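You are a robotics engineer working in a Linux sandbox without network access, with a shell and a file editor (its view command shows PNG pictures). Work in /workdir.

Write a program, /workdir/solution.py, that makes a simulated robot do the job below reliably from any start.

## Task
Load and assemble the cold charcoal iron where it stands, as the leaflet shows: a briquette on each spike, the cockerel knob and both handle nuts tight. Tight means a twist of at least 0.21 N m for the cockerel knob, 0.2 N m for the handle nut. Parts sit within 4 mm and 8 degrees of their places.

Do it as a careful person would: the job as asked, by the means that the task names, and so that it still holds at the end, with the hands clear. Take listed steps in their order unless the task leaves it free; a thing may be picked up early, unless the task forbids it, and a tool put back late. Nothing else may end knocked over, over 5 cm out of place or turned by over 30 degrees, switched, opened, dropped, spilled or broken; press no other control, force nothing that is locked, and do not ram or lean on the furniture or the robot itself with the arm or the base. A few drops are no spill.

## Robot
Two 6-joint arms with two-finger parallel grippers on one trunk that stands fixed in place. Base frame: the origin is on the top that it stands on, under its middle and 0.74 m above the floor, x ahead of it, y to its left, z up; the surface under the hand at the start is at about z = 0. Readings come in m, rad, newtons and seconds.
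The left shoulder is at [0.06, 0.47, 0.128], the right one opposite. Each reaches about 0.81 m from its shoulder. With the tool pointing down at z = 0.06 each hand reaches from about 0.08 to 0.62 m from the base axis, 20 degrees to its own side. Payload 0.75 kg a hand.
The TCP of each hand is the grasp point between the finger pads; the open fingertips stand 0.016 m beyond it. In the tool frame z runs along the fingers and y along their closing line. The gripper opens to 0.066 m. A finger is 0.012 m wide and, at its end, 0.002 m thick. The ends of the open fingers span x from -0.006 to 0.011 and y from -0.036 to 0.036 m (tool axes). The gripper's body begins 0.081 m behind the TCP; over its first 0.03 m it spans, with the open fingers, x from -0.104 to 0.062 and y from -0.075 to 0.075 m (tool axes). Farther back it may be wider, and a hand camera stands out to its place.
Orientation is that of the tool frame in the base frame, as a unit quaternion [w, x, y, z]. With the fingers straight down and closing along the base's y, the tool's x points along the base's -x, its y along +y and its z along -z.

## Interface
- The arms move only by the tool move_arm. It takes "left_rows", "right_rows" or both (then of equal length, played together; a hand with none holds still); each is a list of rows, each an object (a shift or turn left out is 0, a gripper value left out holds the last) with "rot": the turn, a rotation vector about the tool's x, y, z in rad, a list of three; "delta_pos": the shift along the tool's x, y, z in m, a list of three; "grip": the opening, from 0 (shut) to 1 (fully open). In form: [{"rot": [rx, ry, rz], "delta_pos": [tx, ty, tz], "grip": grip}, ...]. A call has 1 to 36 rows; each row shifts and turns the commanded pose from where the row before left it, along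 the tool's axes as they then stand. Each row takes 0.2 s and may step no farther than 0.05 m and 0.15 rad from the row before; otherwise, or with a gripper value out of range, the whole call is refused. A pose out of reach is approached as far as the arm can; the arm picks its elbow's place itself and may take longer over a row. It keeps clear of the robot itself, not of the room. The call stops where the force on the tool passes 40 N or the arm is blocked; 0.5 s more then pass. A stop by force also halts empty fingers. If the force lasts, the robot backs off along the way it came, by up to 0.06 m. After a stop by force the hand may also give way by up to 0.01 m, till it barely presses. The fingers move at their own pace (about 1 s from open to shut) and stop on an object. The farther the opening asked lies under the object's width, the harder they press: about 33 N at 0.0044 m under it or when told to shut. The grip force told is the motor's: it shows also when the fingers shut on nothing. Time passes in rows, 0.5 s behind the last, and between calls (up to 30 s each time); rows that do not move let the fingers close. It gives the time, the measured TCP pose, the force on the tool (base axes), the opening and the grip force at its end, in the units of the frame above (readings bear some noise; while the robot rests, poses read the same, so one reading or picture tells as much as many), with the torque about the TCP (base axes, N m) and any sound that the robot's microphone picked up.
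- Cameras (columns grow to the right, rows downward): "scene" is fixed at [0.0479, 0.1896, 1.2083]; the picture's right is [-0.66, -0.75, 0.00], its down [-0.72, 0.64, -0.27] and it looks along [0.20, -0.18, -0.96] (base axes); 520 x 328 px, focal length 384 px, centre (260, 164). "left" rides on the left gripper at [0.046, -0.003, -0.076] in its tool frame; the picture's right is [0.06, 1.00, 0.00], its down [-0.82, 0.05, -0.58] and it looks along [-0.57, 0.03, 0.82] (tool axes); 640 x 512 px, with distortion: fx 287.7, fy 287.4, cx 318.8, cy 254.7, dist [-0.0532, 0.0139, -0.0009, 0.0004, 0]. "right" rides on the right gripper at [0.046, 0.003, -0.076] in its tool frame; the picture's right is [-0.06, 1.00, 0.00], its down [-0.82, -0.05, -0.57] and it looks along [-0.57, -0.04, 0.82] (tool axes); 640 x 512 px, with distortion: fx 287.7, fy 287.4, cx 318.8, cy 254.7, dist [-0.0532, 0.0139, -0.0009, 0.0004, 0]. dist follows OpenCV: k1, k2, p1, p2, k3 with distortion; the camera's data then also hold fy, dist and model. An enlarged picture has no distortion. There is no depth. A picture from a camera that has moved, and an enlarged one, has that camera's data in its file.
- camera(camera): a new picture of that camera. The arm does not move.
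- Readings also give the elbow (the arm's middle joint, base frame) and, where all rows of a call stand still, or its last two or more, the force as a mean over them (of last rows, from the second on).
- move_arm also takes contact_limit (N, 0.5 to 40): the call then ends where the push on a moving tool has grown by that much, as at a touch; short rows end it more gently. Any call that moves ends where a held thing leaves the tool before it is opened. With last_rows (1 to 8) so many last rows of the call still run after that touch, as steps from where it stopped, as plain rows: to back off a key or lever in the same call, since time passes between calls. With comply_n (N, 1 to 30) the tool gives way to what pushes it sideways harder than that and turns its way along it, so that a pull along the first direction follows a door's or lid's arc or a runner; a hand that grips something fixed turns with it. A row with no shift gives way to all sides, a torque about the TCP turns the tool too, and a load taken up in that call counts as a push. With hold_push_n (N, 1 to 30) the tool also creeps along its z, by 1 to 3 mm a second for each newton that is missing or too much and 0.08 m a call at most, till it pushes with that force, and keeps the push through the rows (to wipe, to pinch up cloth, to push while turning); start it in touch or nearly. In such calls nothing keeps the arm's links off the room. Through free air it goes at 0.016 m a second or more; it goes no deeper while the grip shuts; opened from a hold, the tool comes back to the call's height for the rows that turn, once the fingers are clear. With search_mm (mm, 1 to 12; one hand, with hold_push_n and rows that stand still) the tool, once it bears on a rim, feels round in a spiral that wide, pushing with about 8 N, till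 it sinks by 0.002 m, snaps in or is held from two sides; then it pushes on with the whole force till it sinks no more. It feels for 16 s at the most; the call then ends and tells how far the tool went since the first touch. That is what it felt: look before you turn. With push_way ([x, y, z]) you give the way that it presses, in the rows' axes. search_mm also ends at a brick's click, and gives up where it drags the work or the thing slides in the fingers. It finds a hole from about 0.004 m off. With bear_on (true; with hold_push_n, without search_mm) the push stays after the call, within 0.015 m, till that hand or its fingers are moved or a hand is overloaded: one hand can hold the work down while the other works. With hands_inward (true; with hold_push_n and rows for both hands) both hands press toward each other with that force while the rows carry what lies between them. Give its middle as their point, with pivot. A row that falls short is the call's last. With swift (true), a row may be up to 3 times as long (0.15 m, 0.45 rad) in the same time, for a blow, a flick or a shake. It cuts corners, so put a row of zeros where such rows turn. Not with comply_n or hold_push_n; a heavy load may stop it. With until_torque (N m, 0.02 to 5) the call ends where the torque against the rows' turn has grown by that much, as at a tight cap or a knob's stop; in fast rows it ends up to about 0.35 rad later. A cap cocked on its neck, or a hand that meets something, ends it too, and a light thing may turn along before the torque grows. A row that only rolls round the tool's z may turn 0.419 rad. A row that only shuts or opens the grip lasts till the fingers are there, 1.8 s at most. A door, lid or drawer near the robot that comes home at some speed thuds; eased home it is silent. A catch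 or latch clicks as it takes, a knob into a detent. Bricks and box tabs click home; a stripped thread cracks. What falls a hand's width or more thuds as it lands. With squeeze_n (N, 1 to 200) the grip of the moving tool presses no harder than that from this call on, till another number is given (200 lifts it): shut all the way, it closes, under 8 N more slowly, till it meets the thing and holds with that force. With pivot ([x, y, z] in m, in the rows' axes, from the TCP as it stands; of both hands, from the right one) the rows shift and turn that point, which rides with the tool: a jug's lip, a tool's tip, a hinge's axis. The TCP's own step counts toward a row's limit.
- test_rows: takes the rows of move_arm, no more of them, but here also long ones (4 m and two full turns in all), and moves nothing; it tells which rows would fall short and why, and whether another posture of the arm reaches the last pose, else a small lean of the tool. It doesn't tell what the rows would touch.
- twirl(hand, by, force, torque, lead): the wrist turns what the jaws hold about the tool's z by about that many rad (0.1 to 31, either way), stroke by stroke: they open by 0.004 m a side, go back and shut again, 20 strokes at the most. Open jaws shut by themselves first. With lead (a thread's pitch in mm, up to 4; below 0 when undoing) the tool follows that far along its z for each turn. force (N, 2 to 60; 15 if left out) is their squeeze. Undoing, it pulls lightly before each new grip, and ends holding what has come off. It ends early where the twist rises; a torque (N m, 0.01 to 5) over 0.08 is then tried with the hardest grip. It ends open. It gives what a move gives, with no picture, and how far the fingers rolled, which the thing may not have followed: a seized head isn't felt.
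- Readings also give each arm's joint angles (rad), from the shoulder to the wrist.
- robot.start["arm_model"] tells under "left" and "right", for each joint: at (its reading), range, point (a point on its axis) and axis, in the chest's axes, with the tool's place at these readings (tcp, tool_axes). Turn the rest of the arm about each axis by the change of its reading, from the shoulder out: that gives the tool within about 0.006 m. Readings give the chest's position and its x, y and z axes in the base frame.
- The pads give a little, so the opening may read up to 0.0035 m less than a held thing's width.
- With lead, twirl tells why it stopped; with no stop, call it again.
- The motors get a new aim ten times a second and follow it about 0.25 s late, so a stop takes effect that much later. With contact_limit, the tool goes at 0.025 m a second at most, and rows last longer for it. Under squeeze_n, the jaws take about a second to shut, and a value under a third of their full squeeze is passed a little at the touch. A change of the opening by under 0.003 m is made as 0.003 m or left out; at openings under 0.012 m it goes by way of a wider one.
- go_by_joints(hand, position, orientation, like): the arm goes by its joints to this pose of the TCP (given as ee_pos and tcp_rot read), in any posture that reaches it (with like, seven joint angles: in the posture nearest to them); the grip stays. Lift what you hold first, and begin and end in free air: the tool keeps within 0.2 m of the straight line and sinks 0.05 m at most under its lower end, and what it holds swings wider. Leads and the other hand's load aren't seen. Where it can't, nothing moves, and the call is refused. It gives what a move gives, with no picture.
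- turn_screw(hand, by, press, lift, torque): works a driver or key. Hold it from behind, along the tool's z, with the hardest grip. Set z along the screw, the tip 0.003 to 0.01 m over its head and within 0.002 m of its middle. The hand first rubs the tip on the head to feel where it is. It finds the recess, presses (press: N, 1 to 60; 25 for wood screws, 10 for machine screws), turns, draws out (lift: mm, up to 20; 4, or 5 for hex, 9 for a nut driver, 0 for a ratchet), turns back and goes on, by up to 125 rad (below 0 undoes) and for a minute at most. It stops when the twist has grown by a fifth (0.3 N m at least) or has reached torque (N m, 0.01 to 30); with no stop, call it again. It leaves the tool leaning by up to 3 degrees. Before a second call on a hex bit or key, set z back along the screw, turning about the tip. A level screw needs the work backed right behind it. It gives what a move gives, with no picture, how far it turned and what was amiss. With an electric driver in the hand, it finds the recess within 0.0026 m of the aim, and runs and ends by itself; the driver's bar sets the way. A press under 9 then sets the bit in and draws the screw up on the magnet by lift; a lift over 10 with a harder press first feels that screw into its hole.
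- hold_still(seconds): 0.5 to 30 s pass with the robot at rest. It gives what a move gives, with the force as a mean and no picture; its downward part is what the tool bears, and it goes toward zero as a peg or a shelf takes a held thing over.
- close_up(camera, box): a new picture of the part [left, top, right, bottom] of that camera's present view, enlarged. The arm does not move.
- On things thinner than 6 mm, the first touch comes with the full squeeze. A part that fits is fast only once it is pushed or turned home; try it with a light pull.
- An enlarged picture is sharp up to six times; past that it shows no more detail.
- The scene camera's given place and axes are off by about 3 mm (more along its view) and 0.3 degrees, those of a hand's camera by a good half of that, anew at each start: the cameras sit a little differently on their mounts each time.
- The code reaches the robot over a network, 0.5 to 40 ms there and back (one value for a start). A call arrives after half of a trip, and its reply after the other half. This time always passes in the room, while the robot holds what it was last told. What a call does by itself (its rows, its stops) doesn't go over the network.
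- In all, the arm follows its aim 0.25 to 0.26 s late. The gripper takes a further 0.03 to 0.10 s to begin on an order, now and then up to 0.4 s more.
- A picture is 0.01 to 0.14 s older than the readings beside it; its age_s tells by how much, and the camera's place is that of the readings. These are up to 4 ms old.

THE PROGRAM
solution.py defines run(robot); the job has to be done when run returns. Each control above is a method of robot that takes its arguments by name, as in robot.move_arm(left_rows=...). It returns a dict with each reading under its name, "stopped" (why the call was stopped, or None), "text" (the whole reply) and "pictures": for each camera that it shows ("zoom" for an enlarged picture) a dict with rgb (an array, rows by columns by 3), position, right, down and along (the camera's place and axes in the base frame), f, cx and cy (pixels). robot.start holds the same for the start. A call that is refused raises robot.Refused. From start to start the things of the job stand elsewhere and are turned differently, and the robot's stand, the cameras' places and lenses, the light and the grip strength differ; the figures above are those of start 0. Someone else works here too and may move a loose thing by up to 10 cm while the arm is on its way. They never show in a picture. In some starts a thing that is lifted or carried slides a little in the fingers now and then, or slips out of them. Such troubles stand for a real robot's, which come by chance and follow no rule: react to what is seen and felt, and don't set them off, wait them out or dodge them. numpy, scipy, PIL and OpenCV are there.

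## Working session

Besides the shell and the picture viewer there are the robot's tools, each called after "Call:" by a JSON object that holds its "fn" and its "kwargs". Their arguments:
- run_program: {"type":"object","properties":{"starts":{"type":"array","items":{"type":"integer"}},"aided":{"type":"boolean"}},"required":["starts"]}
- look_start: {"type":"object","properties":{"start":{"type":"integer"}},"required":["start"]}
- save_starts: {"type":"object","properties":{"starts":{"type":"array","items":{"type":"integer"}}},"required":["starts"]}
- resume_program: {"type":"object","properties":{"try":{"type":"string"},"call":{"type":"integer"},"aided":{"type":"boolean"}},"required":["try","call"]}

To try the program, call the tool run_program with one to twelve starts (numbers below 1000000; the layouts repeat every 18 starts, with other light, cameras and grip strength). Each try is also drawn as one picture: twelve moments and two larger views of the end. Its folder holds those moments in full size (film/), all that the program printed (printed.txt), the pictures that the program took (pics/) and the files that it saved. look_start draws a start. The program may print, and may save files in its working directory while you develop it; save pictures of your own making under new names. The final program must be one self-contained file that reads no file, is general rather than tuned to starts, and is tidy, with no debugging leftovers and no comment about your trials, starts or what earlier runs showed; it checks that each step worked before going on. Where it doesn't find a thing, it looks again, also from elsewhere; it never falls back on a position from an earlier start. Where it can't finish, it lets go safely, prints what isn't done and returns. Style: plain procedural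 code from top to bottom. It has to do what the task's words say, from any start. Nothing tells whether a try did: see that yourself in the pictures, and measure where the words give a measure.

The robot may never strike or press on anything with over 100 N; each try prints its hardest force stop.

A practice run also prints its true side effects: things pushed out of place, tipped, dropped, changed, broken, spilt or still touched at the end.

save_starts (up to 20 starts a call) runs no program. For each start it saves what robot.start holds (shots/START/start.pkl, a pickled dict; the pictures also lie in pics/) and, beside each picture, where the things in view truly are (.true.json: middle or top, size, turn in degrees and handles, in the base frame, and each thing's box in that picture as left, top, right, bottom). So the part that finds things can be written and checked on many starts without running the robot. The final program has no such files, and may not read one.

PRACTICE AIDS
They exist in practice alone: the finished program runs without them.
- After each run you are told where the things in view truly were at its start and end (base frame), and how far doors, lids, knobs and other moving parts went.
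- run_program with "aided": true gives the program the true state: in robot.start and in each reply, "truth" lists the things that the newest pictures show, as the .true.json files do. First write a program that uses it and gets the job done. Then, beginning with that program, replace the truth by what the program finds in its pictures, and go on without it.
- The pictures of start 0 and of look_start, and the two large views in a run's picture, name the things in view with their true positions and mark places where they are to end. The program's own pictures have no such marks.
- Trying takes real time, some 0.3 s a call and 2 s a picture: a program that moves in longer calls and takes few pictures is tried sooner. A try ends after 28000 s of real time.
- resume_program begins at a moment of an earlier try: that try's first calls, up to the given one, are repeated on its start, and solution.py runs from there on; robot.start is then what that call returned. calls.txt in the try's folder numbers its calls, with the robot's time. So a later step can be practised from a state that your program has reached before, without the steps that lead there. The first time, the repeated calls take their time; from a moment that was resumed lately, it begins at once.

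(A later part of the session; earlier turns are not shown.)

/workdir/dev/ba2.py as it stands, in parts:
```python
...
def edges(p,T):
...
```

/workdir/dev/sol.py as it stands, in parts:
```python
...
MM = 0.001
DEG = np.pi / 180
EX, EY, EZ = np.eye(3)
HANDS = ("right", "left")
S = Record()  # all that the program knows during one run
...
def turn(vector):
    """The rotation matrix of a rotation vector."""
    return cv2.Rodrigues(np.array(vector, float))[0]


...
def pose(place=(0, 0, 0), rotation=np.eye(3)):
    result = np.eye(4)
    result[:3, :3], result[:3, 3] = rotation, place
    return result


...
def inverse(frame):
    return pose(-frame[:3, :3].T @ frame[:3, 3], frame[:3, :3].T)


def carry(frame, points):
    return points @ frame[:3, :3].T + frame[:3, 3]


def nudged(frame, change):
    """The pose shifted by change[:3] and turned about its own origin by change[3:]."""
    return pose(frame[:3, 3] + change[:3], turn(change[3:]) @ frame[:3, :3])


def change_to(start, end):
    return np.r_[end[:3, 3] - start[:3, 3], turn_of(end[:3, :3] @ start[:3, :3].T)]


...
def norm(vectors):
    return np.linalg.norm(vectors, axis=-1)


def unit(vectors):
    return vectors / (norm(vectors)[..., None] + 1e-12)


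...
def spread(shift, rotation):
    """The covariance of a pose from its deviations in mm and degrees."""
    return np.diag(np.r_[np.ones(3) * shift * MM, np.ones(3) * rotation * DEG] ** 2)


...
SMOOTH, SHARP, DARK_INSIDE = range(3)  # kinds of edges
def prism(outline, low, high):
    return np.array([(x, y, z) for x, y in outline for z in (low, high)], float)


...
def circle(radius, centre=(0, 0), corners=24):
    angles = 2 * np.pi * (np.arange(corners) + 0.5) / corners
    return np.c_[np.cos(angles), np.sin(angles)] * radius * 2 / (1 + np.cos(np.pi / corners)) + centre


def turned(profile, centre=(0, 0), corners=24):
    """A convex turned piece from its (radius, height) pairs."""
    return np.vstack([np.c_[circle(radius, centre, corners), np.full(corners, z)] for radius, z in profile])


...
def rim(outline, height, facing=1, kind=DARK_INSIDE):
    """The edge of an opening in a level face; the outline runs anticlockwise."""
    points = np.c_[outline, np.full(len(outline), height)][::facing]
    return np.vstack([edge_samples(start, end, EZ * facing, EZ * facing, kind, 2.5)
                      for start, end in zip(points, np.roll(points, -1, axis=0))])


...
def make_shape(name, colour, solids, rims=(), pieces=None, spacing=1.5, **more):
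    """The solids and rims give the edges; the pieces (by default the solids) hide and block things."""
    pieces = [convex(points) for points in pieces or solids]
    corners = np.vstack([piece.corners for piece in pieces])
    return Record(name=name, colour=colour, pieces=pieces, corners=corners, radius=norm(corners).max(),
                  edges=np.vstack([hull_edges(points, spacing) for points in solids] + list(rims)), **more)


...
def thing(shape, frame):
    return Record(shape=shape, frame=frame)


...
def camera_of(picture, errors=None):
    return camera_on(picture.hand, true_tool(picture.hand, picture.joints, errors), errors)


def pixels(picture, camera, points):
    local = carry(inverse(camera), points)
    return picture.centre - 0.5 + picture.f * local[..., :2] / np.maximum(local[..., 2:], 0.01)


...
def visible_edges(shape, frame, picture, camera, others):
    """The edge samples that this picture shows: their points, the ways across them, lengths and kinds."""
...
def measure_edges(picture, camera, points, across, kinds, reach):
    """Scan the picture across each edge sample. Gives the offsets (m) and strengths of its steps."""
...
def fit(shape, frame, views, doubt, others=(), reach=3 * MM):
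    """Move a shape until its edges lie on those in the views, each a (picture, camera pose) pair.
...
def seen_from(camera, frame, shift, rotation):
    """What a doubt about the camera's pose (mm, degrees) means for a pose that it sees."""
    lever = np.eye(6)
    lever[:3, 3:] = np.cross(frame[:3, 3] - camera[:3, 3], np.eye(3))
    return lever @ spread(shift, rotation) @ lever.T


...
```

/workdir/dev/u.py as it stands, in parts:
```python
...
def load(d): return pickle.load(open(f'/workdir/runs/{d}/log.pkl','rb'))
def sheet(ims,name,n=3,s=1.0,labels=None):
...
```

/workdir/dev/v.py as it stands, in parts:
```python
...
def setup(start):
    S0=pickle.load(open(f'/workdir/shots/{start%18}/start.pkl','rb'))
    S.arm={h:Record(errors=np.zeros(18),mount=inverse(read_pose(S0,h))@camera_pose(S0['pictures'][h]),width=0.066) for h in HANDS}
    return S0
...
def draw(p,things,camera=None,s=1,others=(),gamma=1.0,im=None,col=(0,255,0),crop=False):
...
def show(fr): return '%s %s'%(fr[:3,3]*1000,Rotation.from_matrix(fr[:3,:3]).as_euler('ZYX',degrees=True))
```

Call:
{"fn": "run_program", "kwargs": {"starts": [0]}}

```text
start 0: the program ran to its end; ended at 118 s after 109 calls; force stops 0; side effects: none; picture: runs/011_start0/film.png
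truly, at the start (base frame, m): fire grate middle [0.255, 0.219, 0.033], turned 61.0 degrees; charcoal briquette middle [0.25, -0.225, 0.029], turned -90.0 degrees; charcoal briquette middle [0.211, -0.377, 0.029], turned -133.0 degrees; charcoal briquette middle [0.128, -0.284, 0.021], turned -117.0 degrees; charcoal briquette middle [0.31, -0.225, 0.029], turned -90.0 degrees; charcoal briquette middle [0.298, -0.336, 0.029], turned -107.0 degrees; charcoal briquette middle [0.182, -0.267, 0.012], turned 52.0 degrees; iron lid middle [0.422, 0.177, 0.056], turned -90.0 degrees; handle post middle [0.5, -0.042, 0.036], turned -136.0 degrees; handle post middle [0.409, -0.045, 0.036], turned -70.0 degrees; wooden handle middle [0.515, -0.385, 0.017], turned -25.0 degrees; cockerel knob middle [0.447, -0.095, 0.018], turned 104.0 degrees; handle nut middle [0.435, -0.202, 0.016], turned -15.0 degrees; handle nut middle [0.382, -0.303, 0.016], turned -136.0 degrees; teal t-shirt middle [0.389, 0.459, 0.036], its own corners (two of the hem, then the upper outer ends) [[0.385, 0.538, 0.005], [0.393, 0.466, 0.005], [0.291, 0.41, 0.005], [0.466, 0.514, 0.005]], the middle of its top edge [0.366, 0.375, 0.009], 21% lying open; washing tray middle [0.38, 0.462, 0.03], turned -90.0 degrees
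truly, at the end (base frame, m): fire grate middle [0.255, 0.219, 0.033], turned 61.0 degrees; charcoal briquette middle [0.25, -0.225, 0.029], turned -90.0 degrees; charcoal briquette middle [0.211, -0.377, 0.029], turned -133.0 degrees; charcoal briquette middle [0.128, -0.284, 0.021], turned -117.0 degrees; charcoal briquette middle [0.31, -0.225, 0.029], turned -90.0 degrees; charcoal briquette middle [0.298, -0.336, 0.029], turned -107.0 degrees; charcoal briquette middle [0.182, -0.267, 0.012], turned 52.0 degrees; iron lid middle [0.422, 0.177, 0.056], turned -90.0 degrees; handle post middle [0.5, -0.042, 0.036], turned -136.0 degrees; handle post middle [0.409, -0.045, 0.036], turned -70.0 degrees; wooden handle middle [0.515, -0.385, 0.017], turned -25.0 degrees; cockerel knob middle [0.447, -0.095, 0.018], turned 104.0 degrees; handle nut middle [0.435, -0.202, 0.016], turned -15.0 degrees; handle nut middle [0.382, -0.303, 0.016], turned -136.0 degrees; teal t-shirt middle [0.389, 0.459, 0.036], its own corners (two of the hem, then the upper outer ends) [[0.385, 0.538, 0.005], [0.393, 0.466, 0.005], [0.291, 0.41, 0.005], [0.466, 0.514, 0.005]], the middle of its top edge [0.366, 0.375, 0.009], 21% lying open; washing tray middle [0.38, 0.462, 0.03], turned -90.0 degrees
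out of range [0.928 0.958 0.2   0.217 2.35  0.474] [ 0.363 -0.029  0.217]
out of range [ 1.265  0.967  0.2   -0.432  2.205  0.454] [ 0.282 -0.01   0.19 ]
out of range [ 1.135  0.902  0.194 -0.008  2.058  1.145] [ 0.302 -0.051  0.222]
out of range [ 1.101  0.955  0.194 -0.008  2.004  0.064] [ 0.319 -0.041  0.184]
out of range [ 1.083  0.958  0.194 -0.008  2.001 -1.001] [ 0.331 -0.041  0.184]
out of range [ 1.074  0.94   0.194 -0.008  2.019 -2.058] [ 0.342 -0.051  0.203]
out of range [ 1.22   0.96   0.194 -0.192  2.053  1.85 ] [ 0.294 -0.077  0.198]
out of range [1.019 0.978 0.194 0.205 2.28  0.617] [ 0.352 -0.067  0.22 ]
out of range [ 1.295  1.021  0.194 -0.392  2.216  0.596] [ 0.282 -0.092  0.19 ]
out of range [0.595 0.924 0.241 0.105 2.324 0.318] [0.452 0.185 0.19 ]
```

```bash
cd /workdir; cat > dev/t3.py <<'E'
from v import *
setup(0)
L=load('011_start0'); print([(i,e['tag'][0],e['picture'].hand[0],int(e['picture'].f)) for i,e in enumerate(L)])
k=[i for i,e in enumerate(L) if e['tag']=='grate'][-6:]
sheet([(255*(L[i]['picture'].image/255.)**0.6).astype(np.uint8) for i in k],'tmp/a.png',3,0.8,k)
k=[int(a) for a in sys.argv[1:]]
if k: sheet([L[i]['picture'].image for i in k],'tmp/b.png',3,0.8,k)
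E
python dev/t3.py 21 22 23 24 25 26 51 52 53 54 55 56
```

```text
[(0, 'b', 'r', 560), (1, 'b', 'r', 842), (2, 'b', 'r', 1506), (3, 'b', 'r', 459), (4, 'b', 'r', 1168), (5, 'b', 'r', 941), (6, 'b', 'r', 452), (7, 'b', 'r', 1171), (8, 'b', 'r', 939), (9, 'b', 'r', 491), (10, 'b', 'r', 803), (11, 'b', 'r', 1323), (12, 'b', 'r', 485), (13, 'b', 'r', 809), (14, 'b', 'r', 1697), (15, 'b', 'r', 561), (16, 'b', 'r', 1515), (17, 'b', 'r', 924), (18, 'b', 'r', 518), (19, 'b', 'r', 1245), (20, 'b', 'r', 1623), (21, 'b', 'r', 622), (22, 'b', 'r', 1709), (23, 'b', 'r', 1063), (24, 'b', 'l', 580), (25, 'b', 'l', 856), (26, 'b', 'l', 1702), (27, 'b', 'l', 624), (28, 'b', 'l', 697), (29, 'b', 'l', 1719), (30, 'l', 'l', 629), (31, 'l', 'l', 1012), (32, 'l', 'l', 1651), (33, 'l', 'l', 895), (34, 'l', 'l', 1694), (35, 'l', 'l', 519), (36, 'l', 'l', 922), (37, 'l', 'l', 1599), (38, 'l', 'l', 754), (39, 'l', 'l', 1694), (40, 'l', 'l', 507), (41, 'l', 'l', 978), (42, 'l', 'l', 1642), (43, 'l', 'l', 717), (44, 'l', 'l', 1695), (45, 'l', 'l', 509), (46, 'l', 'l', 1371), (47, 'l', 'l', 1229), (48, 'l', 'l', 717), (49, 'l', 'l', 1676), (50, 'l', 'l', 683), (51, 'l', 'l', 1493), (52, 'l', 'l', 1656), (53, 'l', 'l', 1225), (54, 'l', 'l', 1694), (55, 'l', 'l', 604), (56, 'l', 'l', 1068), (57, 'l', 'l', 1704), (58, 'l', 'l', 1382), (59, 'l', 'l', 1692), (60, 'g', 'l', 775), (61, 'g', 'l', 1189), (62, 'g', 'l', 640), (63, 'g', 'l', 1317), (64, 'g', 'l', 597), (65, 'g', 'l', 1138), (66, 'g', 'l', 797), (67, 'g', 'l', 1236), (68, 'g', 'l', 829), (69, 'g', 'l', 1400), (70, 'g', 'l', 844), (71, 'g', 'l', 1178)]
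```

View /workdir/tmp/a.png

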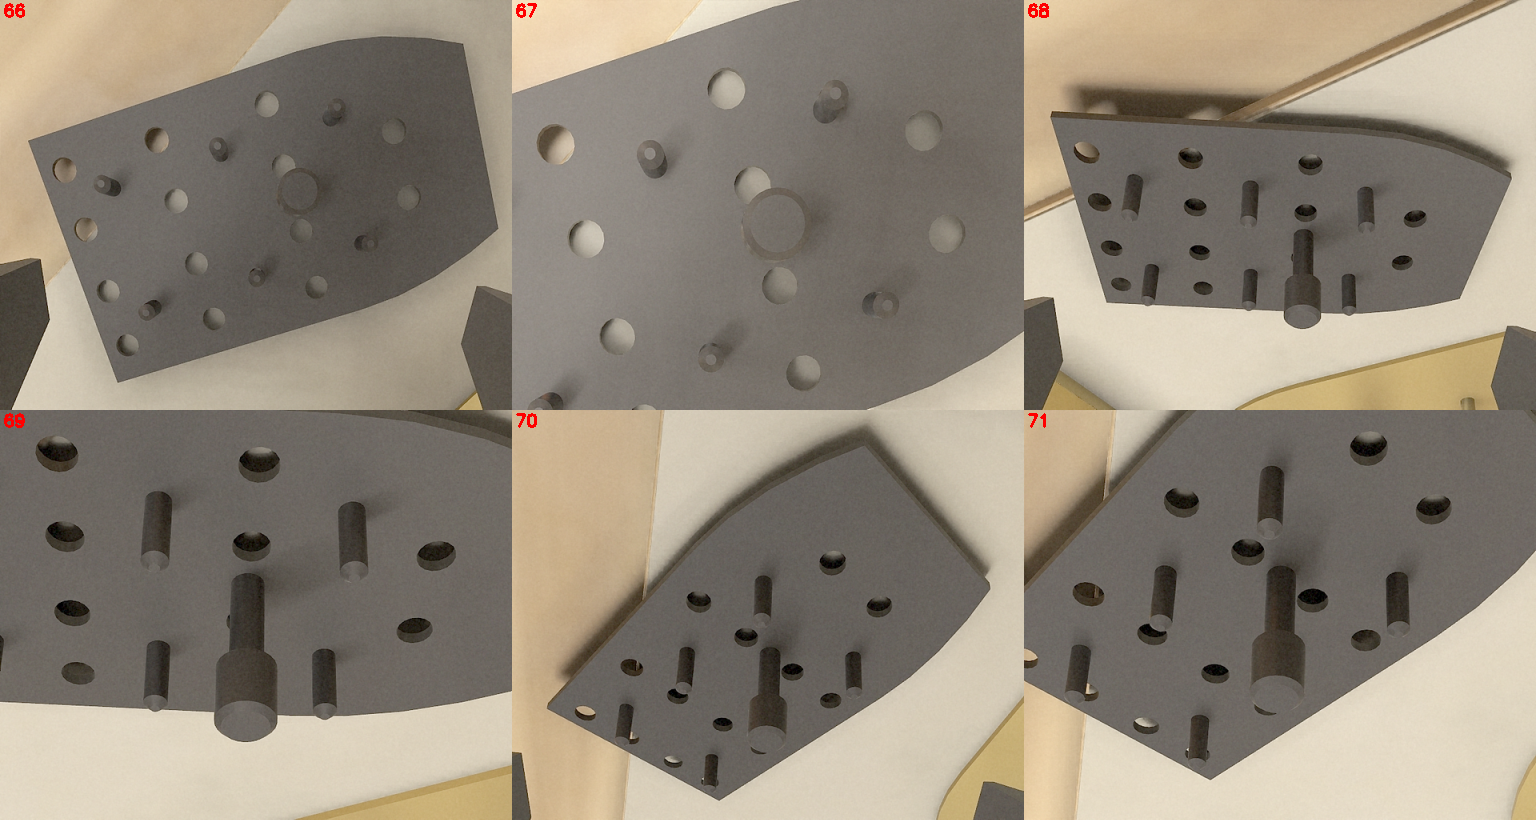

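View /workdir/tmp/b.png

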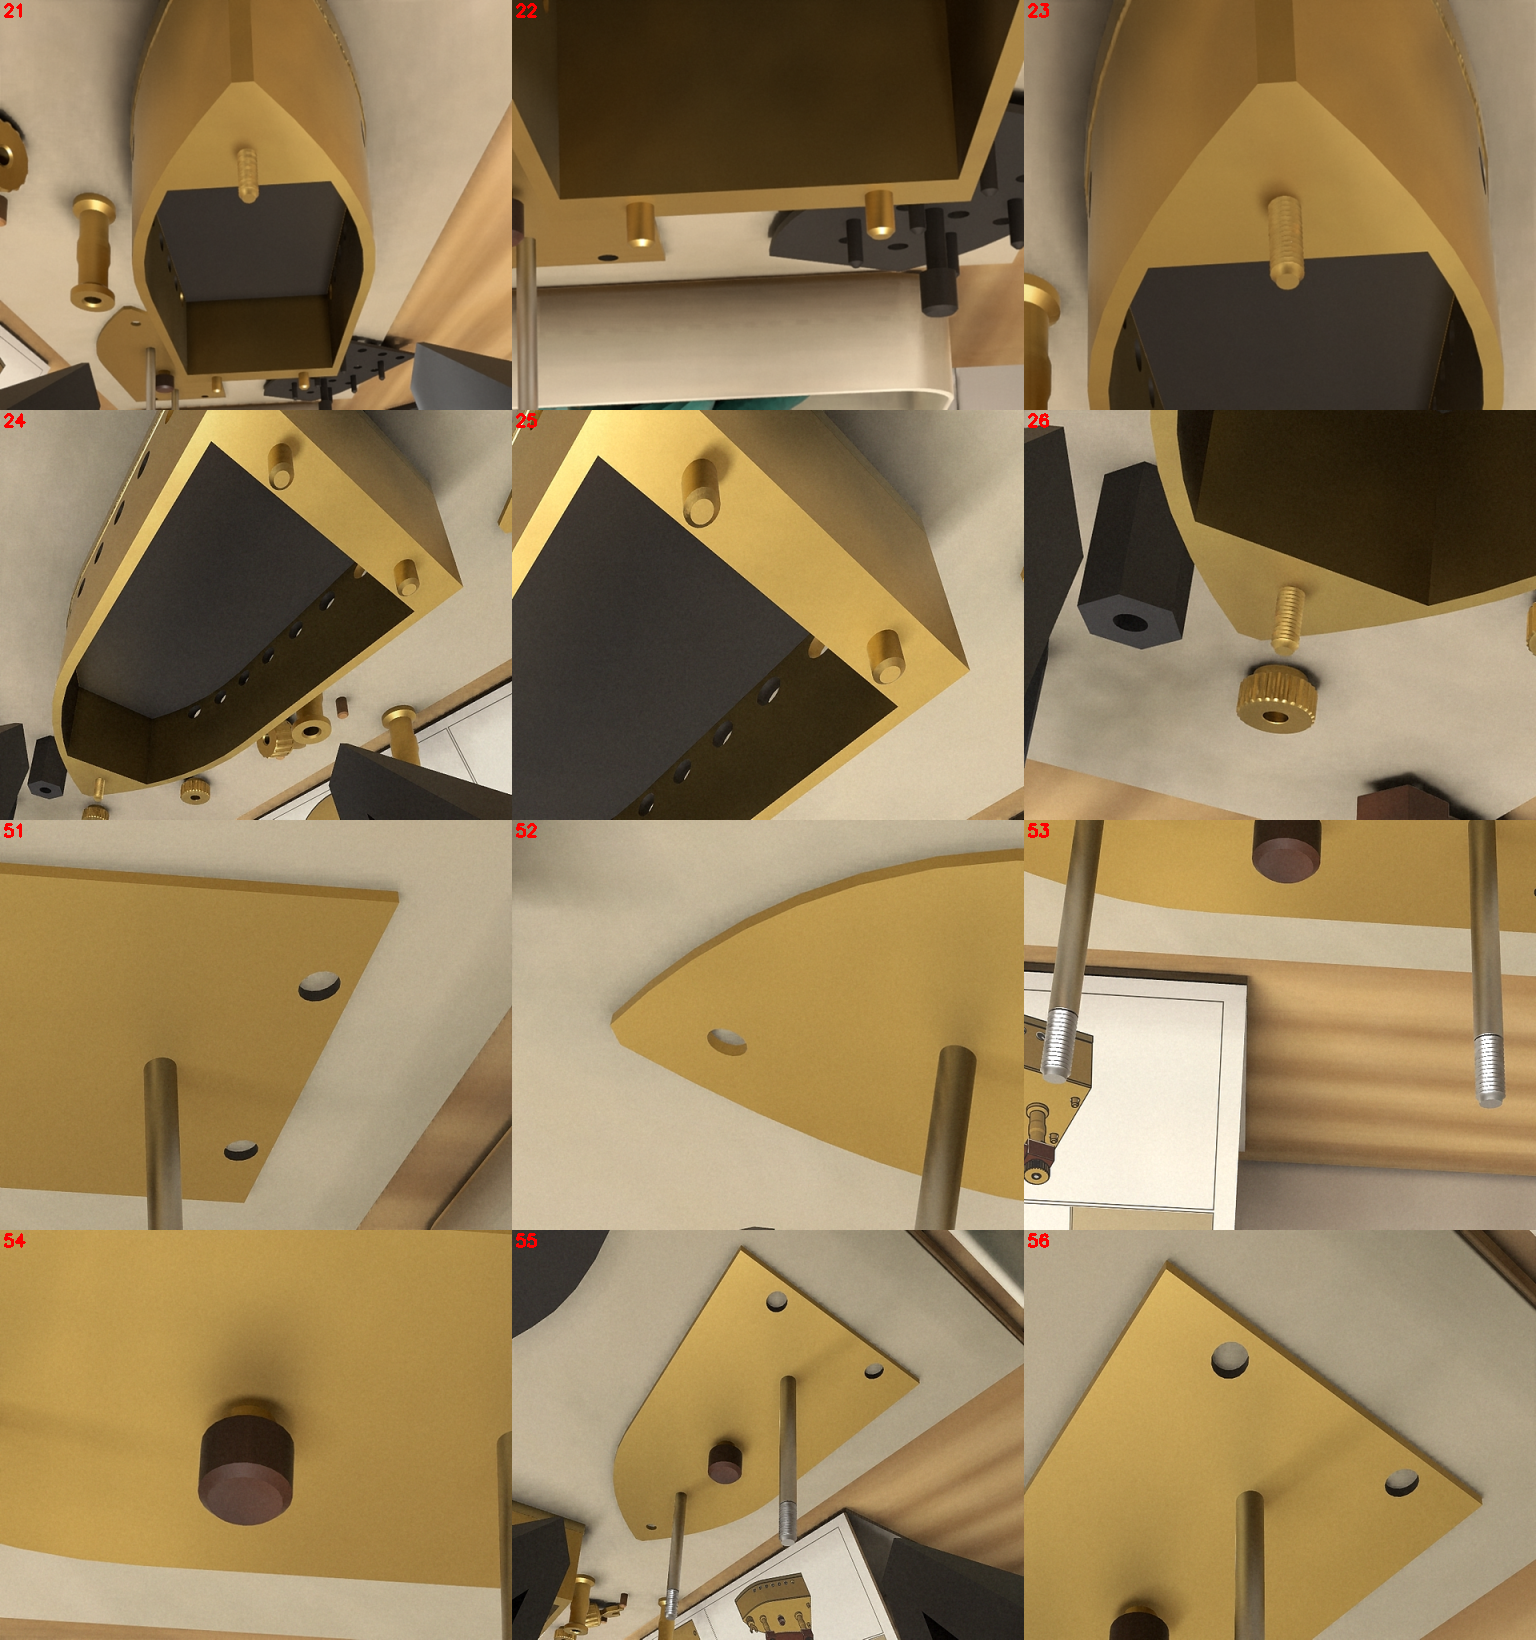

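```bash
cd /workdir; cat > dev/pba.py <<'E'
from v import *
from scipy.spatial import cKDTree
def pba(make,par,frame,P,cam_sd=(0.4,0.15),free=None,reaches=(3,2,1.5,1,0.8,0.6,0.6,0.5),pose_sd=(10,5),verbose=True,per_view_first=True):
    """make(**par)->shape. P: pictures. returns par, frame, cams"""
    par=dict(par); names=free or list(par); p0=np.array([par[n] for n in names],float)
    gid=[]; G=[]
    for p in P:
        k=[i for i,q in enumerate(G) if q.hand==p.hand and np.abs(q.joints-p.joints).max()<0.01]
        if not k: G.append(p); k=[len(G)-1]
        gid.append(k[0])
    tw=np.zeros((len(G),6)); f0=frame
    if per_view_first:
        sh=make(**par)
        for g in range(len(G)):
            V=[(p,camera_of(p)) for p,k in zip(P,gid) if k==g]; r=Record(frame=frame)
            for re in (0.008,0.003): r=fit(sh,r.frame,V,seen_from(V[0][1],frame,cam_sd[0]*3,cam_sd[1]*3),reach=re)
            tw[g]=change_to(V[0][1],frame@inverse(r.frame)@V[0][1])
    n=len(names)
    for reach in reaches:
        reach*=MM; sh=make(**par); key=lambda e:np.c_[e[:,:3],(e[:,6:9]+e[:,9:12])*0.002]
        D=[]
        for nm in names:
            s2=make(**dict(par,**{nm:par[nm]+0.02})); _,i=cKDTree(key(s2.edges)).query(key(sh.edges)); d=s2.edges[i,:3]-sh.edges[:,:3]
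            d-=sh.edges[:,3:6]*(d*sh.edges[:,3:6]).sum(1)[:,None]; d[norm(d)>0.1*MM]=0; D.append(d/0.02)
        D=np.array(D).reshape(n,-1,3); tree=cKDTree(sh.edges[:,:3]); N=n+6+6*len(G); rows=[]
        for p,g in zip(P,gid):
            cam=nudged(camera_of(p),tw[g]); pts,ac,ln,kd=visible_edges(sh,frame,p,cam,())
            if len(pts)<5: continue
            off,st,px=measure_edges(p,cam,pts,ac,kd,reach); idx=tree.query(carry(inverse(frame),pts))[1]
            J=np.zeros((len(pts),N)); J[:,:n]=np.einsum('knj,nj->nk',D[:,idx],ac@frame[:3,:3]); J[:,n:n+6]=np.c_[ac,np.cross(pts-frame[:3,3],ac)]
            J[:,n+6+6*g:n+12+6*g]=-np.c_[ac,np.cross(pts-cam[:3,3],ac)]
            rows.append((J,off,st,np.full(len(pts),px),ln))
        J,off,st,px,ln=map(np.concatenate,zip(*rows))
        K=linalg.block_diag(np.eye(n)/3**2,np.linalg.inv(spread(*pose_sd)),*[np.linalg.inv(spread(*cam_sd))]*len(G))
        drift=np.r_[np.array([par[k] for k in names])-p0,change_to(f0,frame),tw.ravel()]; x=np.zeros(N)
        for nar in (0.6,0.45,0.35,0.35):
            m=st*np.exp(-0.5*((off-(J@x)[:,None])/np.maximum(nar*reach,0.8*px)[:,None])**2); f=m.sum(1)+1e-9
            w=ln/0.005/((0.05*MM)**2+(0.3*px)**2)*f/(f+0.3); tg=(m*off).sum(1)/f
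            H=(J.T*w)@J+K; x=np.linalg.solve(H,(J.T*w)@tg-K@drift)
        for k,d in zip(names,x): par[k]+=d
        frame=nudged(frame,x[n:n+6]); tw+=x[n+6:].reshape(-1,6)
    sd=np.sqrt(np.diag(np.linalg.inv(H)))
    if verbose:
        print(' '.join('%s=%.2f(%.2f)'%(k,par[k],s) for k,s in zip(names,sd))); print(show(frame),'rms %.3f'%(np.sqrt(np.average((tg-J@x)**2,weights=w))*1000),'found %.2f'%np.minimum(2*f,1).mean(),'tweak',np.sqrt((tw**2).mean(0))*1000)
    return par,frame,[nudged(camera_of(p),tw[g]) for p,g in zip(P,gid)]
def outline_(half,x0,tip,tipw,inset,heel,nose,pw=2,n=11):
    al=np.linspace(0,1,400); L=tip-x0; dw=half-tipw
    o=unit(np.c_[pw*dw*al**(pw-1)/L,np.ones(400)]); x,y=(np.c_[x0+L*al,half-dw*al**pw]-inset*o).T
    xs=np.linspace(x0,nose,n); side=np.c_[np.r_[heel,xs],np.r_[half-inset,np.interp(xs,x,y)]]
    return np.vstack([side*[1,-1],side[::-1]])
def pin_(c,r,lo,hi,ch,cr): return turned([(r,lo),(r,hi-ch),(r-cr,hi)],c,16)
def loadcal():
    setup(0); c=pickle.load(open('/workdir/tmp/cal0.pkl','rb'))
    for h in HANDS: S.arm[h].errors=c[h]
    return c
E
cat > dev/t4.py <<'E'
from pba import *
c=loadcal()
def body(half,x0,tipw,pw,ins,ih,inn,px,py,pr,ph,pc,sx,sr,sh,H):
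    o=outline_(half,x0,132,tipw,0,-95,132,pw); i=outline_(half,x0,132,tipw,ins,ih,inn,pw)
    pins=[pin_((px,y),pr,65,ph,pc,1) for y in(-py,py)]+[pin_((sx,0),sr,65,sh,1.2,1)]
    walls=[prism([o[k-1],o[k],i[k-1],i[k]],0,65) for k in range(len(o))]
    return make_shape('b','brass',[prism(o,H,65)]+pins,[rim(i,65)],walls+pins,2)
L=load('011_start0'); P=[e['picture'] for e in L if e['tag']=='body']
par=dict(half=54,x0=25,tipw=3,pw=2,ins=5.3,ih=-79,inn=95,px=-87,py=30,pr=3.2,ph=75,pc=1.5,sx=108,sr=3,sh=81,H=0)
par,fr,C=pba(body,par,c['body'],P,cam_sd=(1,0.3))
sheet([draw(P[i],[thing(body(**par),fr)],C[i]) for i in (4,5,21,23,24,25)],'tmp/a.png',3,1)
def lid(half,x0,tipw,pw,t,px,py,pr,sx,sr,r0,r1,rr,rh,kx,kr,k0,k1,k2,kc):
    o=outline_(half,x0,132,tipw,0,-95,132,pw)
    return make_shape('l','brass',[prism(o,0,t),turned([(kr,k0),(kr,k1),(kr-kc,k2)],(kx,0))]+[pin_((x,0),rr,t,rh,1.2,1) for x in(r0,r1)],[rim(circle(pr,(px,y)),t,kind=SHARP) for y in(-py,py)]+[rim(circle(sr,(sx,0)),t,kind=SHARP)],spacing=2)
P=[e['picture'] for e in L if e['tag']=='lid']
par=dict(half=54,x0=25,tipw=3,pw=2,t=3,px=-87,py=30,pr=4.2,sx=108,sr=4,r0=-58,r1=58,rr=3.3,rh=95,kx=0,kr=9,k0=9,k1=21,k2=24,kc=2)
par,fr,C=pba(lid,par,pose([0.422,0.1935,0.008],turn(EZ*-90.5*DEG)),P,cam_sd=(1.5,0.5),reaches=(4,3,3,2,1.5,1,0.8,0.6,0.6,0.5))
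sheet([draw(P[i],[thing(lid(**par),fr)],C[i]) for i in (0,21,22,23,24,25)],'tmp/b.png',3,1)
E
time python dev/t4.py
```

```text
half=54.05(0.01) x0=35.30(0.04) tipw=4.24(0.03) pw=1.50(0.00) ins=5.14(0.01) ih=-78.89(0.01) inn=95.12(0.02) px=-86.98(0.02) py=30.03(0.01) pr=3.42(0.01) ph=76.11(0.03) pc=1.20(0.06) sx=108.26(0.03) sr=2.93(0.01) sh=79.89(0.03) H=-1.64(0.05)
[325.48 -41.56   7.69] [-90.49   0.01   0.09] rms 0.126 found 0.83 tweak [0.63 0.63 0.26 2.5  4.27 2.  ]
half=53.99(0.01) x0=33.97(0.05) tipw=4.26(0.04) pw=1.54(0.00) t=2.97(0.02) px=-86.97(0.02) py=30.00(0.02) pr=4.50(0.01) sx=108.02(0.04) sr=4.11(0.01) r0=-57.99(0.02) r1=58.01(0.03) rr=3.97(0.00) rh=94.86(0.04) kx=0.00(0.02) kr=10.03(0.01) k0=8.90(0.04) k1=20.89(0.03) k2=22.96(0.03) kc=1.99(0.01)
[423.44 193.05   7.47] [-90.57   0.08   0.11] rms 0.102 found 0.95 tweak [0.69 0.71 0.39 2.56 2.44 2.79]
real	0m17.020s
user	0m18.724s
sys	0m0.740s
```

View /workdir/tmp/a.png

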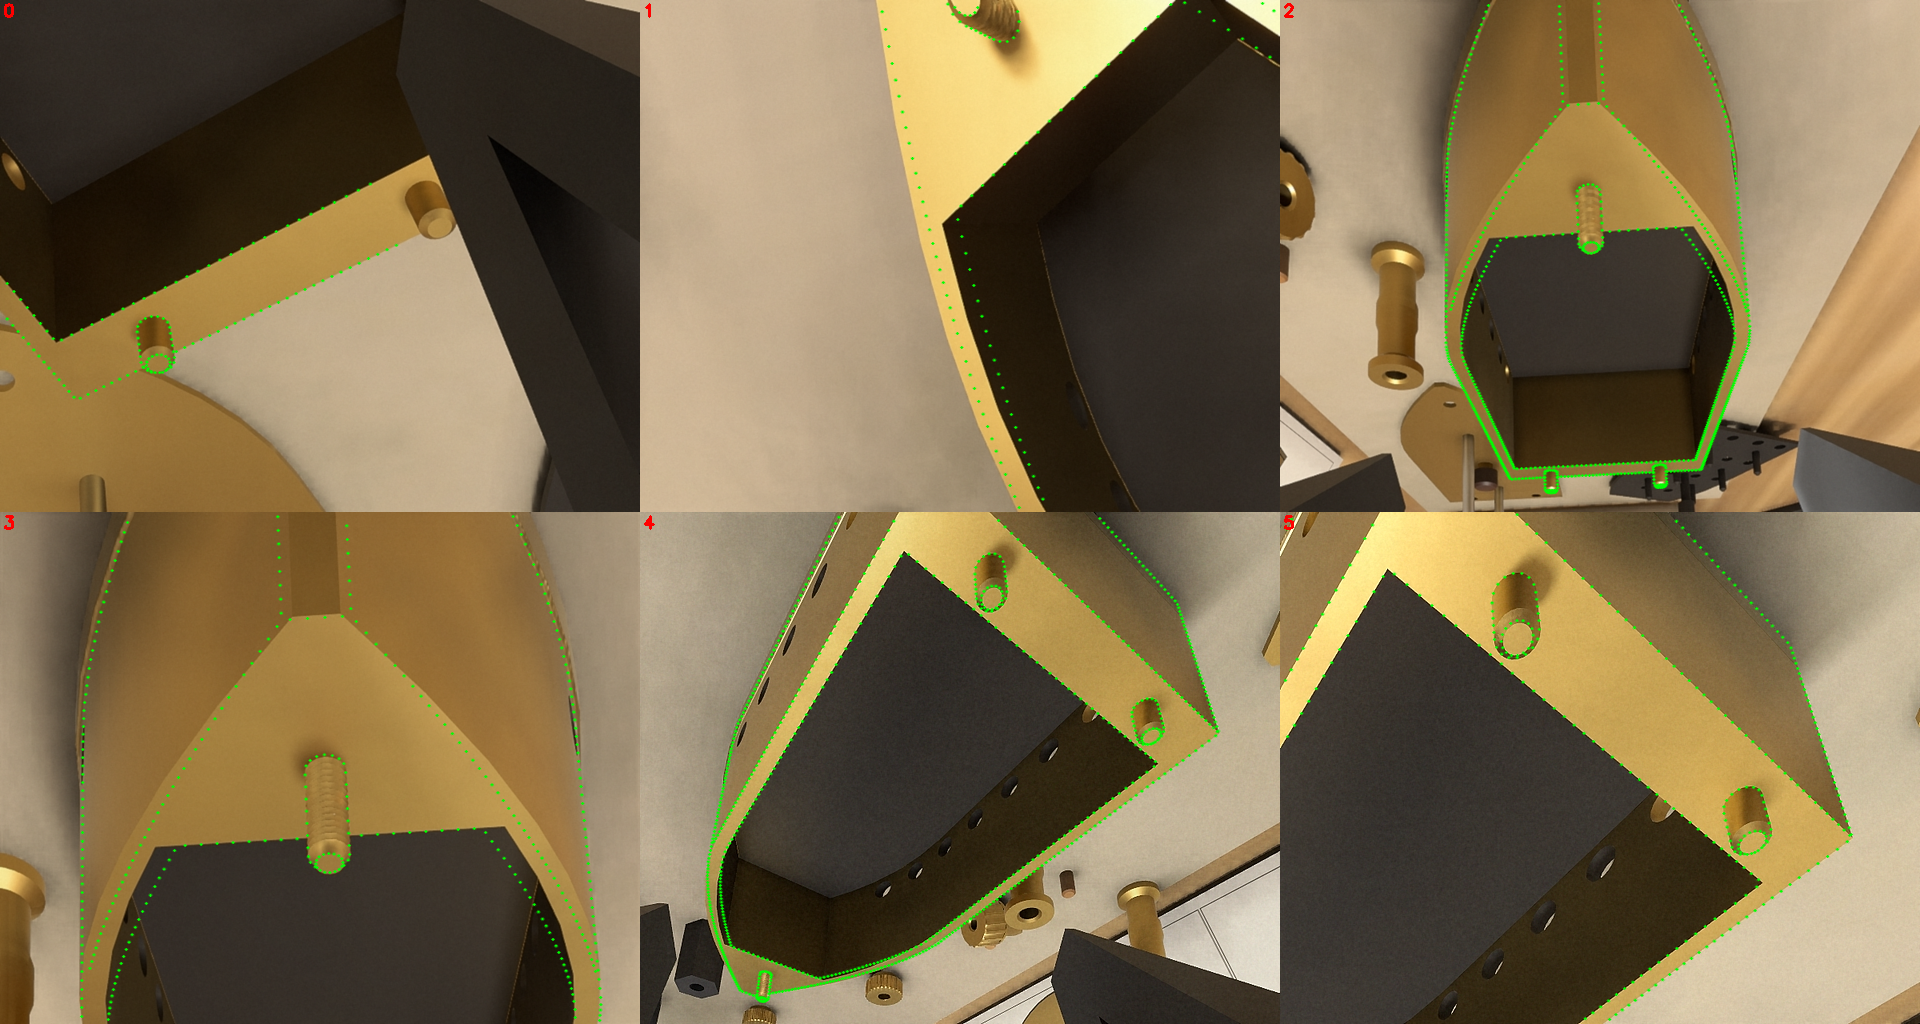

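View /workdir/tmp/b.png

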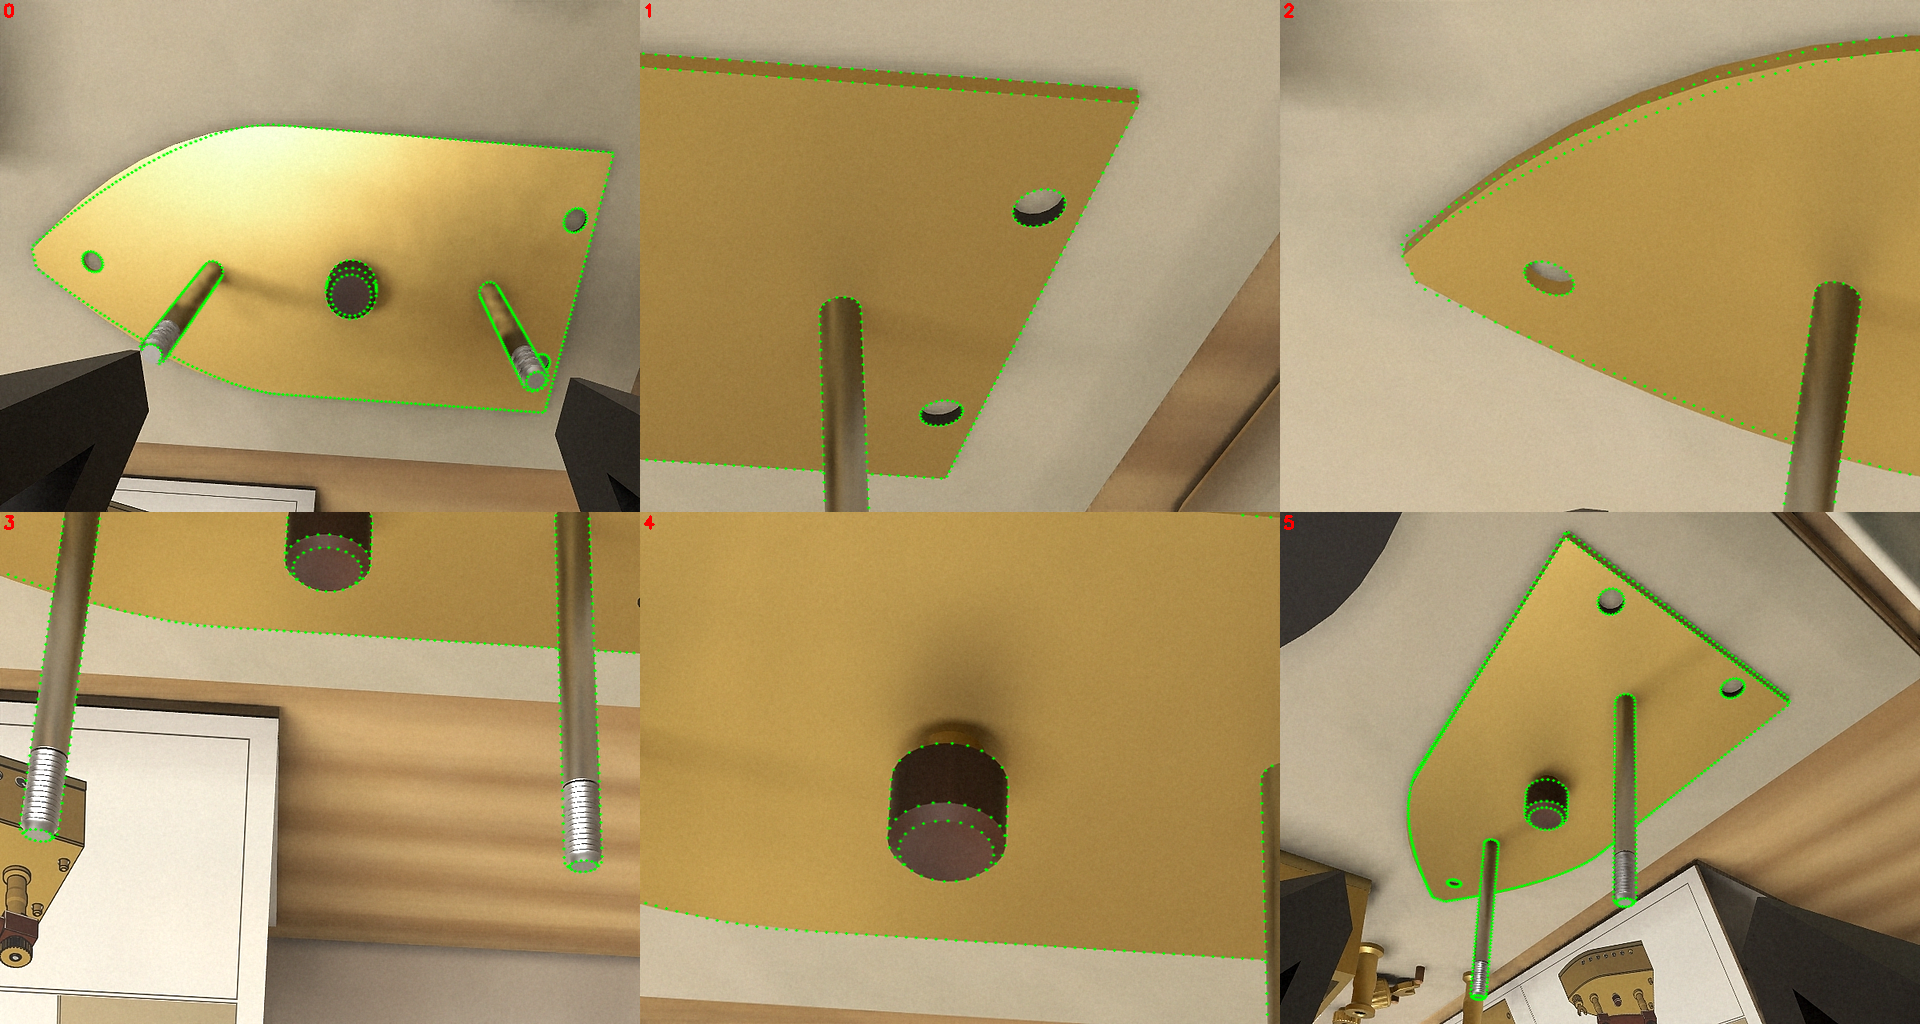

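```bash
cd /workdir; cat > dev/t4.py <<'E'
from pba import *
c=loadcal()
def ol(heel,half,xs,ws):
    side=np.c_[np.r_[heel,xs],np.r_[half,ws]]; return np.vstack([side*[1,-1],side[::-1]])
XS=np.linspace(25,132,11); W=54-51*((XS-25)/107)**2
def body(half,ins,ih,inn,px,py,pr,ph,pc,sx,sr,sh,H,**w):
    o=ol(-95,half,XS,[half]+[w['w%d'%k] for k in range(1,11)])
    xi=np.r_[XS[:7]-np.arange(7)*0.4,inn]; i=ol(ih,half-ins,xi,[half-ins]+[w['i%d'%k] for k in range(1,8)])
    pins=[pin_((px,y),pr,65,ph,pc,1.3) for y in(-py,py)]+[pin_((sx,0),sr,65,sh,1.2,1)]
    return make_shape('b','brass',[prism(o,H,65)]+pins,[rim(i,65)],[prism(o,H,65)]+pins,2)
L=load('011_start0'); P=[e['picture'] for e in L if e['tag']=='body']
par=dict(half=54,ins=5.1,ih=-79,inn=95,px=-87,py=30,pr=3.5,ph=76,pc=1.5,sx=108,sr=3,sh=80,H=0)|{'w%d'%k:W[k] for k in range(1,11)}
I=outline_(54,25,132,3,5.1,-79,95)[12:][::-1]; par|={'i%d'%k:np.interp(x,I[:,0],I[:,1]) for k,x in enumerate(np.r_[XS[:7]-np.arange(7)*0.4,95]) if k}
print(W,[round(par['i%d'%k],2) for k in range(1,8)])
par,fr,C=pba(body,par,c['body'],P,cam_sd=(1,0.3))
def lid(half,t,**w):
    o=ol(-95,half,XS,[half]+[w['w%d'%k] for k in range(1,11)])
    return make_shape('l','brass',[prism(o,0,t),turned([(10,9),(10,21),(8,23)])]+[pin_((x,0),4,t,95,1.2,1) for x in(-58,58)],[rim(circle(4.5,(-87,y)),t,kind=SHARP) for y in(-30,30)]+[rim(circle(4.1,(108,0)),t,kind=SHARP)],spacing=2)
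P=[e['picture'] for e in L if e['tag']=='lid']
par,fr,C=pba(lid,dict(half=54,t=3)|{'w%d'%k:W[k] for k in range(1,11)},pose([0.4234,0.193,0.008],turn(EZ*-90.5*DEG)),P,cam_sd=(1.5,0.5))
P=[e['picture'] for e in L if e['tag']=='grate']
def grate(half,t,s0,s1,s2,sy,sr,sh,sc,kx,kr,k0,k1,st,**w):
    xi=np.r_[XS[:6]-np.arange(6)*0.6,81.5]; o=ol(-77.5,half,xi,[half]+[w['w%d'%k] for k in range(1,7)])
    return make_shape('g','black',[prism(o,0,t),turned([(st,t),(st,k0)],(kx,0)),turned([(kr,k0),(kr,k1-1.2),(kr-1.2,k1)],(kx,0))]+[pin_((x,y),sr,t,sh,sc,1.8) for x in(s0,s1,s2) for y in(-sy,sy)],spacing=2)
I=outline_(54,25,132,3,7,-79,95)[12:][::-1]
par=dict(half=47,t=3,s0=-53.5,s1=-11.5,s2=30.5,sy=23,sr=3,sh=23,sc=2,kx=10,kr=6,k0=34,k1=50,st=3.5)|{'w%d'%k:np.interp(x,I[:,0],I[:,1]) for k,x in enumerate(np.r_[XS[:6]-np.arange(6)*0.6,81.5]) if k}
print([round(par['w%d'%k],2) for k in range(1,7)])
par,fr,C=pba(grate,par,pose([0.255,0.217,0.008],turn(EZ*60.5*DEG))@pose([-0.002,0,0]),P,cam_sd=(1.5,0.5),reaches=(4,3,3,2,1.5,1,0.8,0.6,0.6,0.5))
ims=[draw(P[i],[thing(grate(**par),fr)],C[i],gamma=0.6) for i in (6,9,11)]
ims2=[]
from u import ortho
p=P[6]; cam=C[6]; xs=np.arange(-85,90,0.2); ys=np.arange(50,-50,-0.2); X,Y=np.meshgrid(xs,ys)
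uv=pixels(p,cam,carry(fr,np.dstack([X,Y,X*0+3])*MM)).astype(np.float32); o=cv2.remap(p.image,uv[...,0],uv[...,1],cv2.INTER_CUBIC).astype(np.float32)
g=cv2.GaussianBlur(o[...,0],(0,0),2); g=g/cv2.medianBlur(g.astype(np.uint8),101); lab,n=ndimage.label(g>1.2)
for k in range(1,n+1):
    m=lab==k
    if 600<m.sum()<2500: print('hole %.1f %.1f r %.1f'%(X[m].mean(),Y[m].mean(),np.sqrt(m.sum()/np.pi)*0.2))
sheet(ims,'tmp/a.png',3,1)
E
time python dev/t4.py
```

```text
[54.   53.49 51.96 49.41 45.84 41.25 35.64 29.01 21.36 12.69  3.  ] [np.float64(48.35), np.float64(46.91), np.float64(44.39), np.float64(40.97), np.float64(36.5), np.float64(31.11), np.float64(26.13)]
half=53.95(0.01) ins=5.09(0.01) ih=-78.92(0.01) inn=94.95(0.02) px=-87.00(0.02) py=29.97(0.01) pr=3.49(0.01) ph=76.06(0.03) pc=1.40(0.03) sx=108.00(0.02) sr=2.92(0.01) sh=79.96(0.03) H=-1.98(0.05) w1=53.37(0.03) w2=51.83(0.03) w3=49.24(0.02) w4=45.77(0.03) w5=41.20(0.03) w6=35.62(0.03) w7=28.90(0.03) w8=21.27(0.03) w9=12.60(0.03) w10=2.90(0.03) i1=48.25(0.03) i2=46.82(0.03) i3=44.53(0.03) i4=41.17(0.03) i5=37.01(0.03) i6=31.78(0.03) i7=27.00(0.04)
[325.36 -41.78   8.15] [-90.54  -0.02   0.08] rms 0.076 found 0.97 tweak [0.65 0.64 0.29 1.91 3.93 1.96]
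half=54.01(0.01) t=3.02(0.01) w1=53.41(0.03) w2=51.87(0.03) w3=49.35(0.03) w4=45.79(0.02) w5=41.21(0.02) w6=35.64(0.02) w7=28.95(0.02) w8=21.33(0.03) w9=12.64(0.03) w10=2.93(0.04)
[423.45 193.05   7.39] [-90.59   0.07   0.11] rms 0.076 found 0.99 tweak [0.72 0.62 0.36 2.61 2.34 2.96]
[np.float64(46.46), np.float64(45.04), np.float64(42.59), np.float64(39.22), np.float64(34.89), np.float64(31.88)]
half=47.21(0.01) t=-0.02(0.03) s0=-53.47(0.02) s1=-11.49(0.02) s2=30.49(0.02) sy=23.00(0.01) sr=2.99(0.00) sh=19.10(0.04) sc=1.91(0.04) kx=9.52(0.02) kr=6.79(0.01) k0=29.80(0.05) k1=45.15(0.04) st=3.95(0.01) w1=46.59(0.02) w2=45.19(0.03) w3=42.93(0.03) w4=39.61(0.03) w5=35.56(0.04) w6=32.65(0.06)
[255.87 215.18  16.65] [60.01 -0.04 -0.09] rms 0.073 found 0.95 tweak [0.73 0.63 0.42 2.52 1.86 2.52]
hole 9.9 32.7 r 3.8
hole -67.6 32.1 r 3.3
hole -30.4 31.9 r 2.9
hole -30.9 11.3 r 3.6
hole 10.1 12.0 r 3.4
hole -67.3 10.7 r 3.4
hole 49.9 10.7 r 3.3
hole 50.2 -12.0 r 3.7
hole -65.8 -11.8 r 3.1
hole -30.3 -11.8 r 3.1
hole 86.4 -36.3 r 2.9
hole 10.9 -32.4 r 2.9
hole -30.1 -32.8 r 2.8/workdir/dev/t4.py:34: RuntimeWarning: divide by zero encountered in divide
  g=cv2.GaussianBlur(o[...,0],(0,0),2); g=g/cv2.medianBlur(g.astype(np.uint8),101); lab,n=ndimage.label(g>1.2)
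/workdir/dev/t4.py:34: RuntimeWarning: invalid value encountered in divide
  g=cv2.GaussianBlur(o[...,0],(0,0),2); g=g/cv2.medianBlur(g.astype(np.uint8),101); lab,n=ndimage.label(g>1.2)

real	0m25.950s
user	0m28.389s
sys	0m0.831s
```

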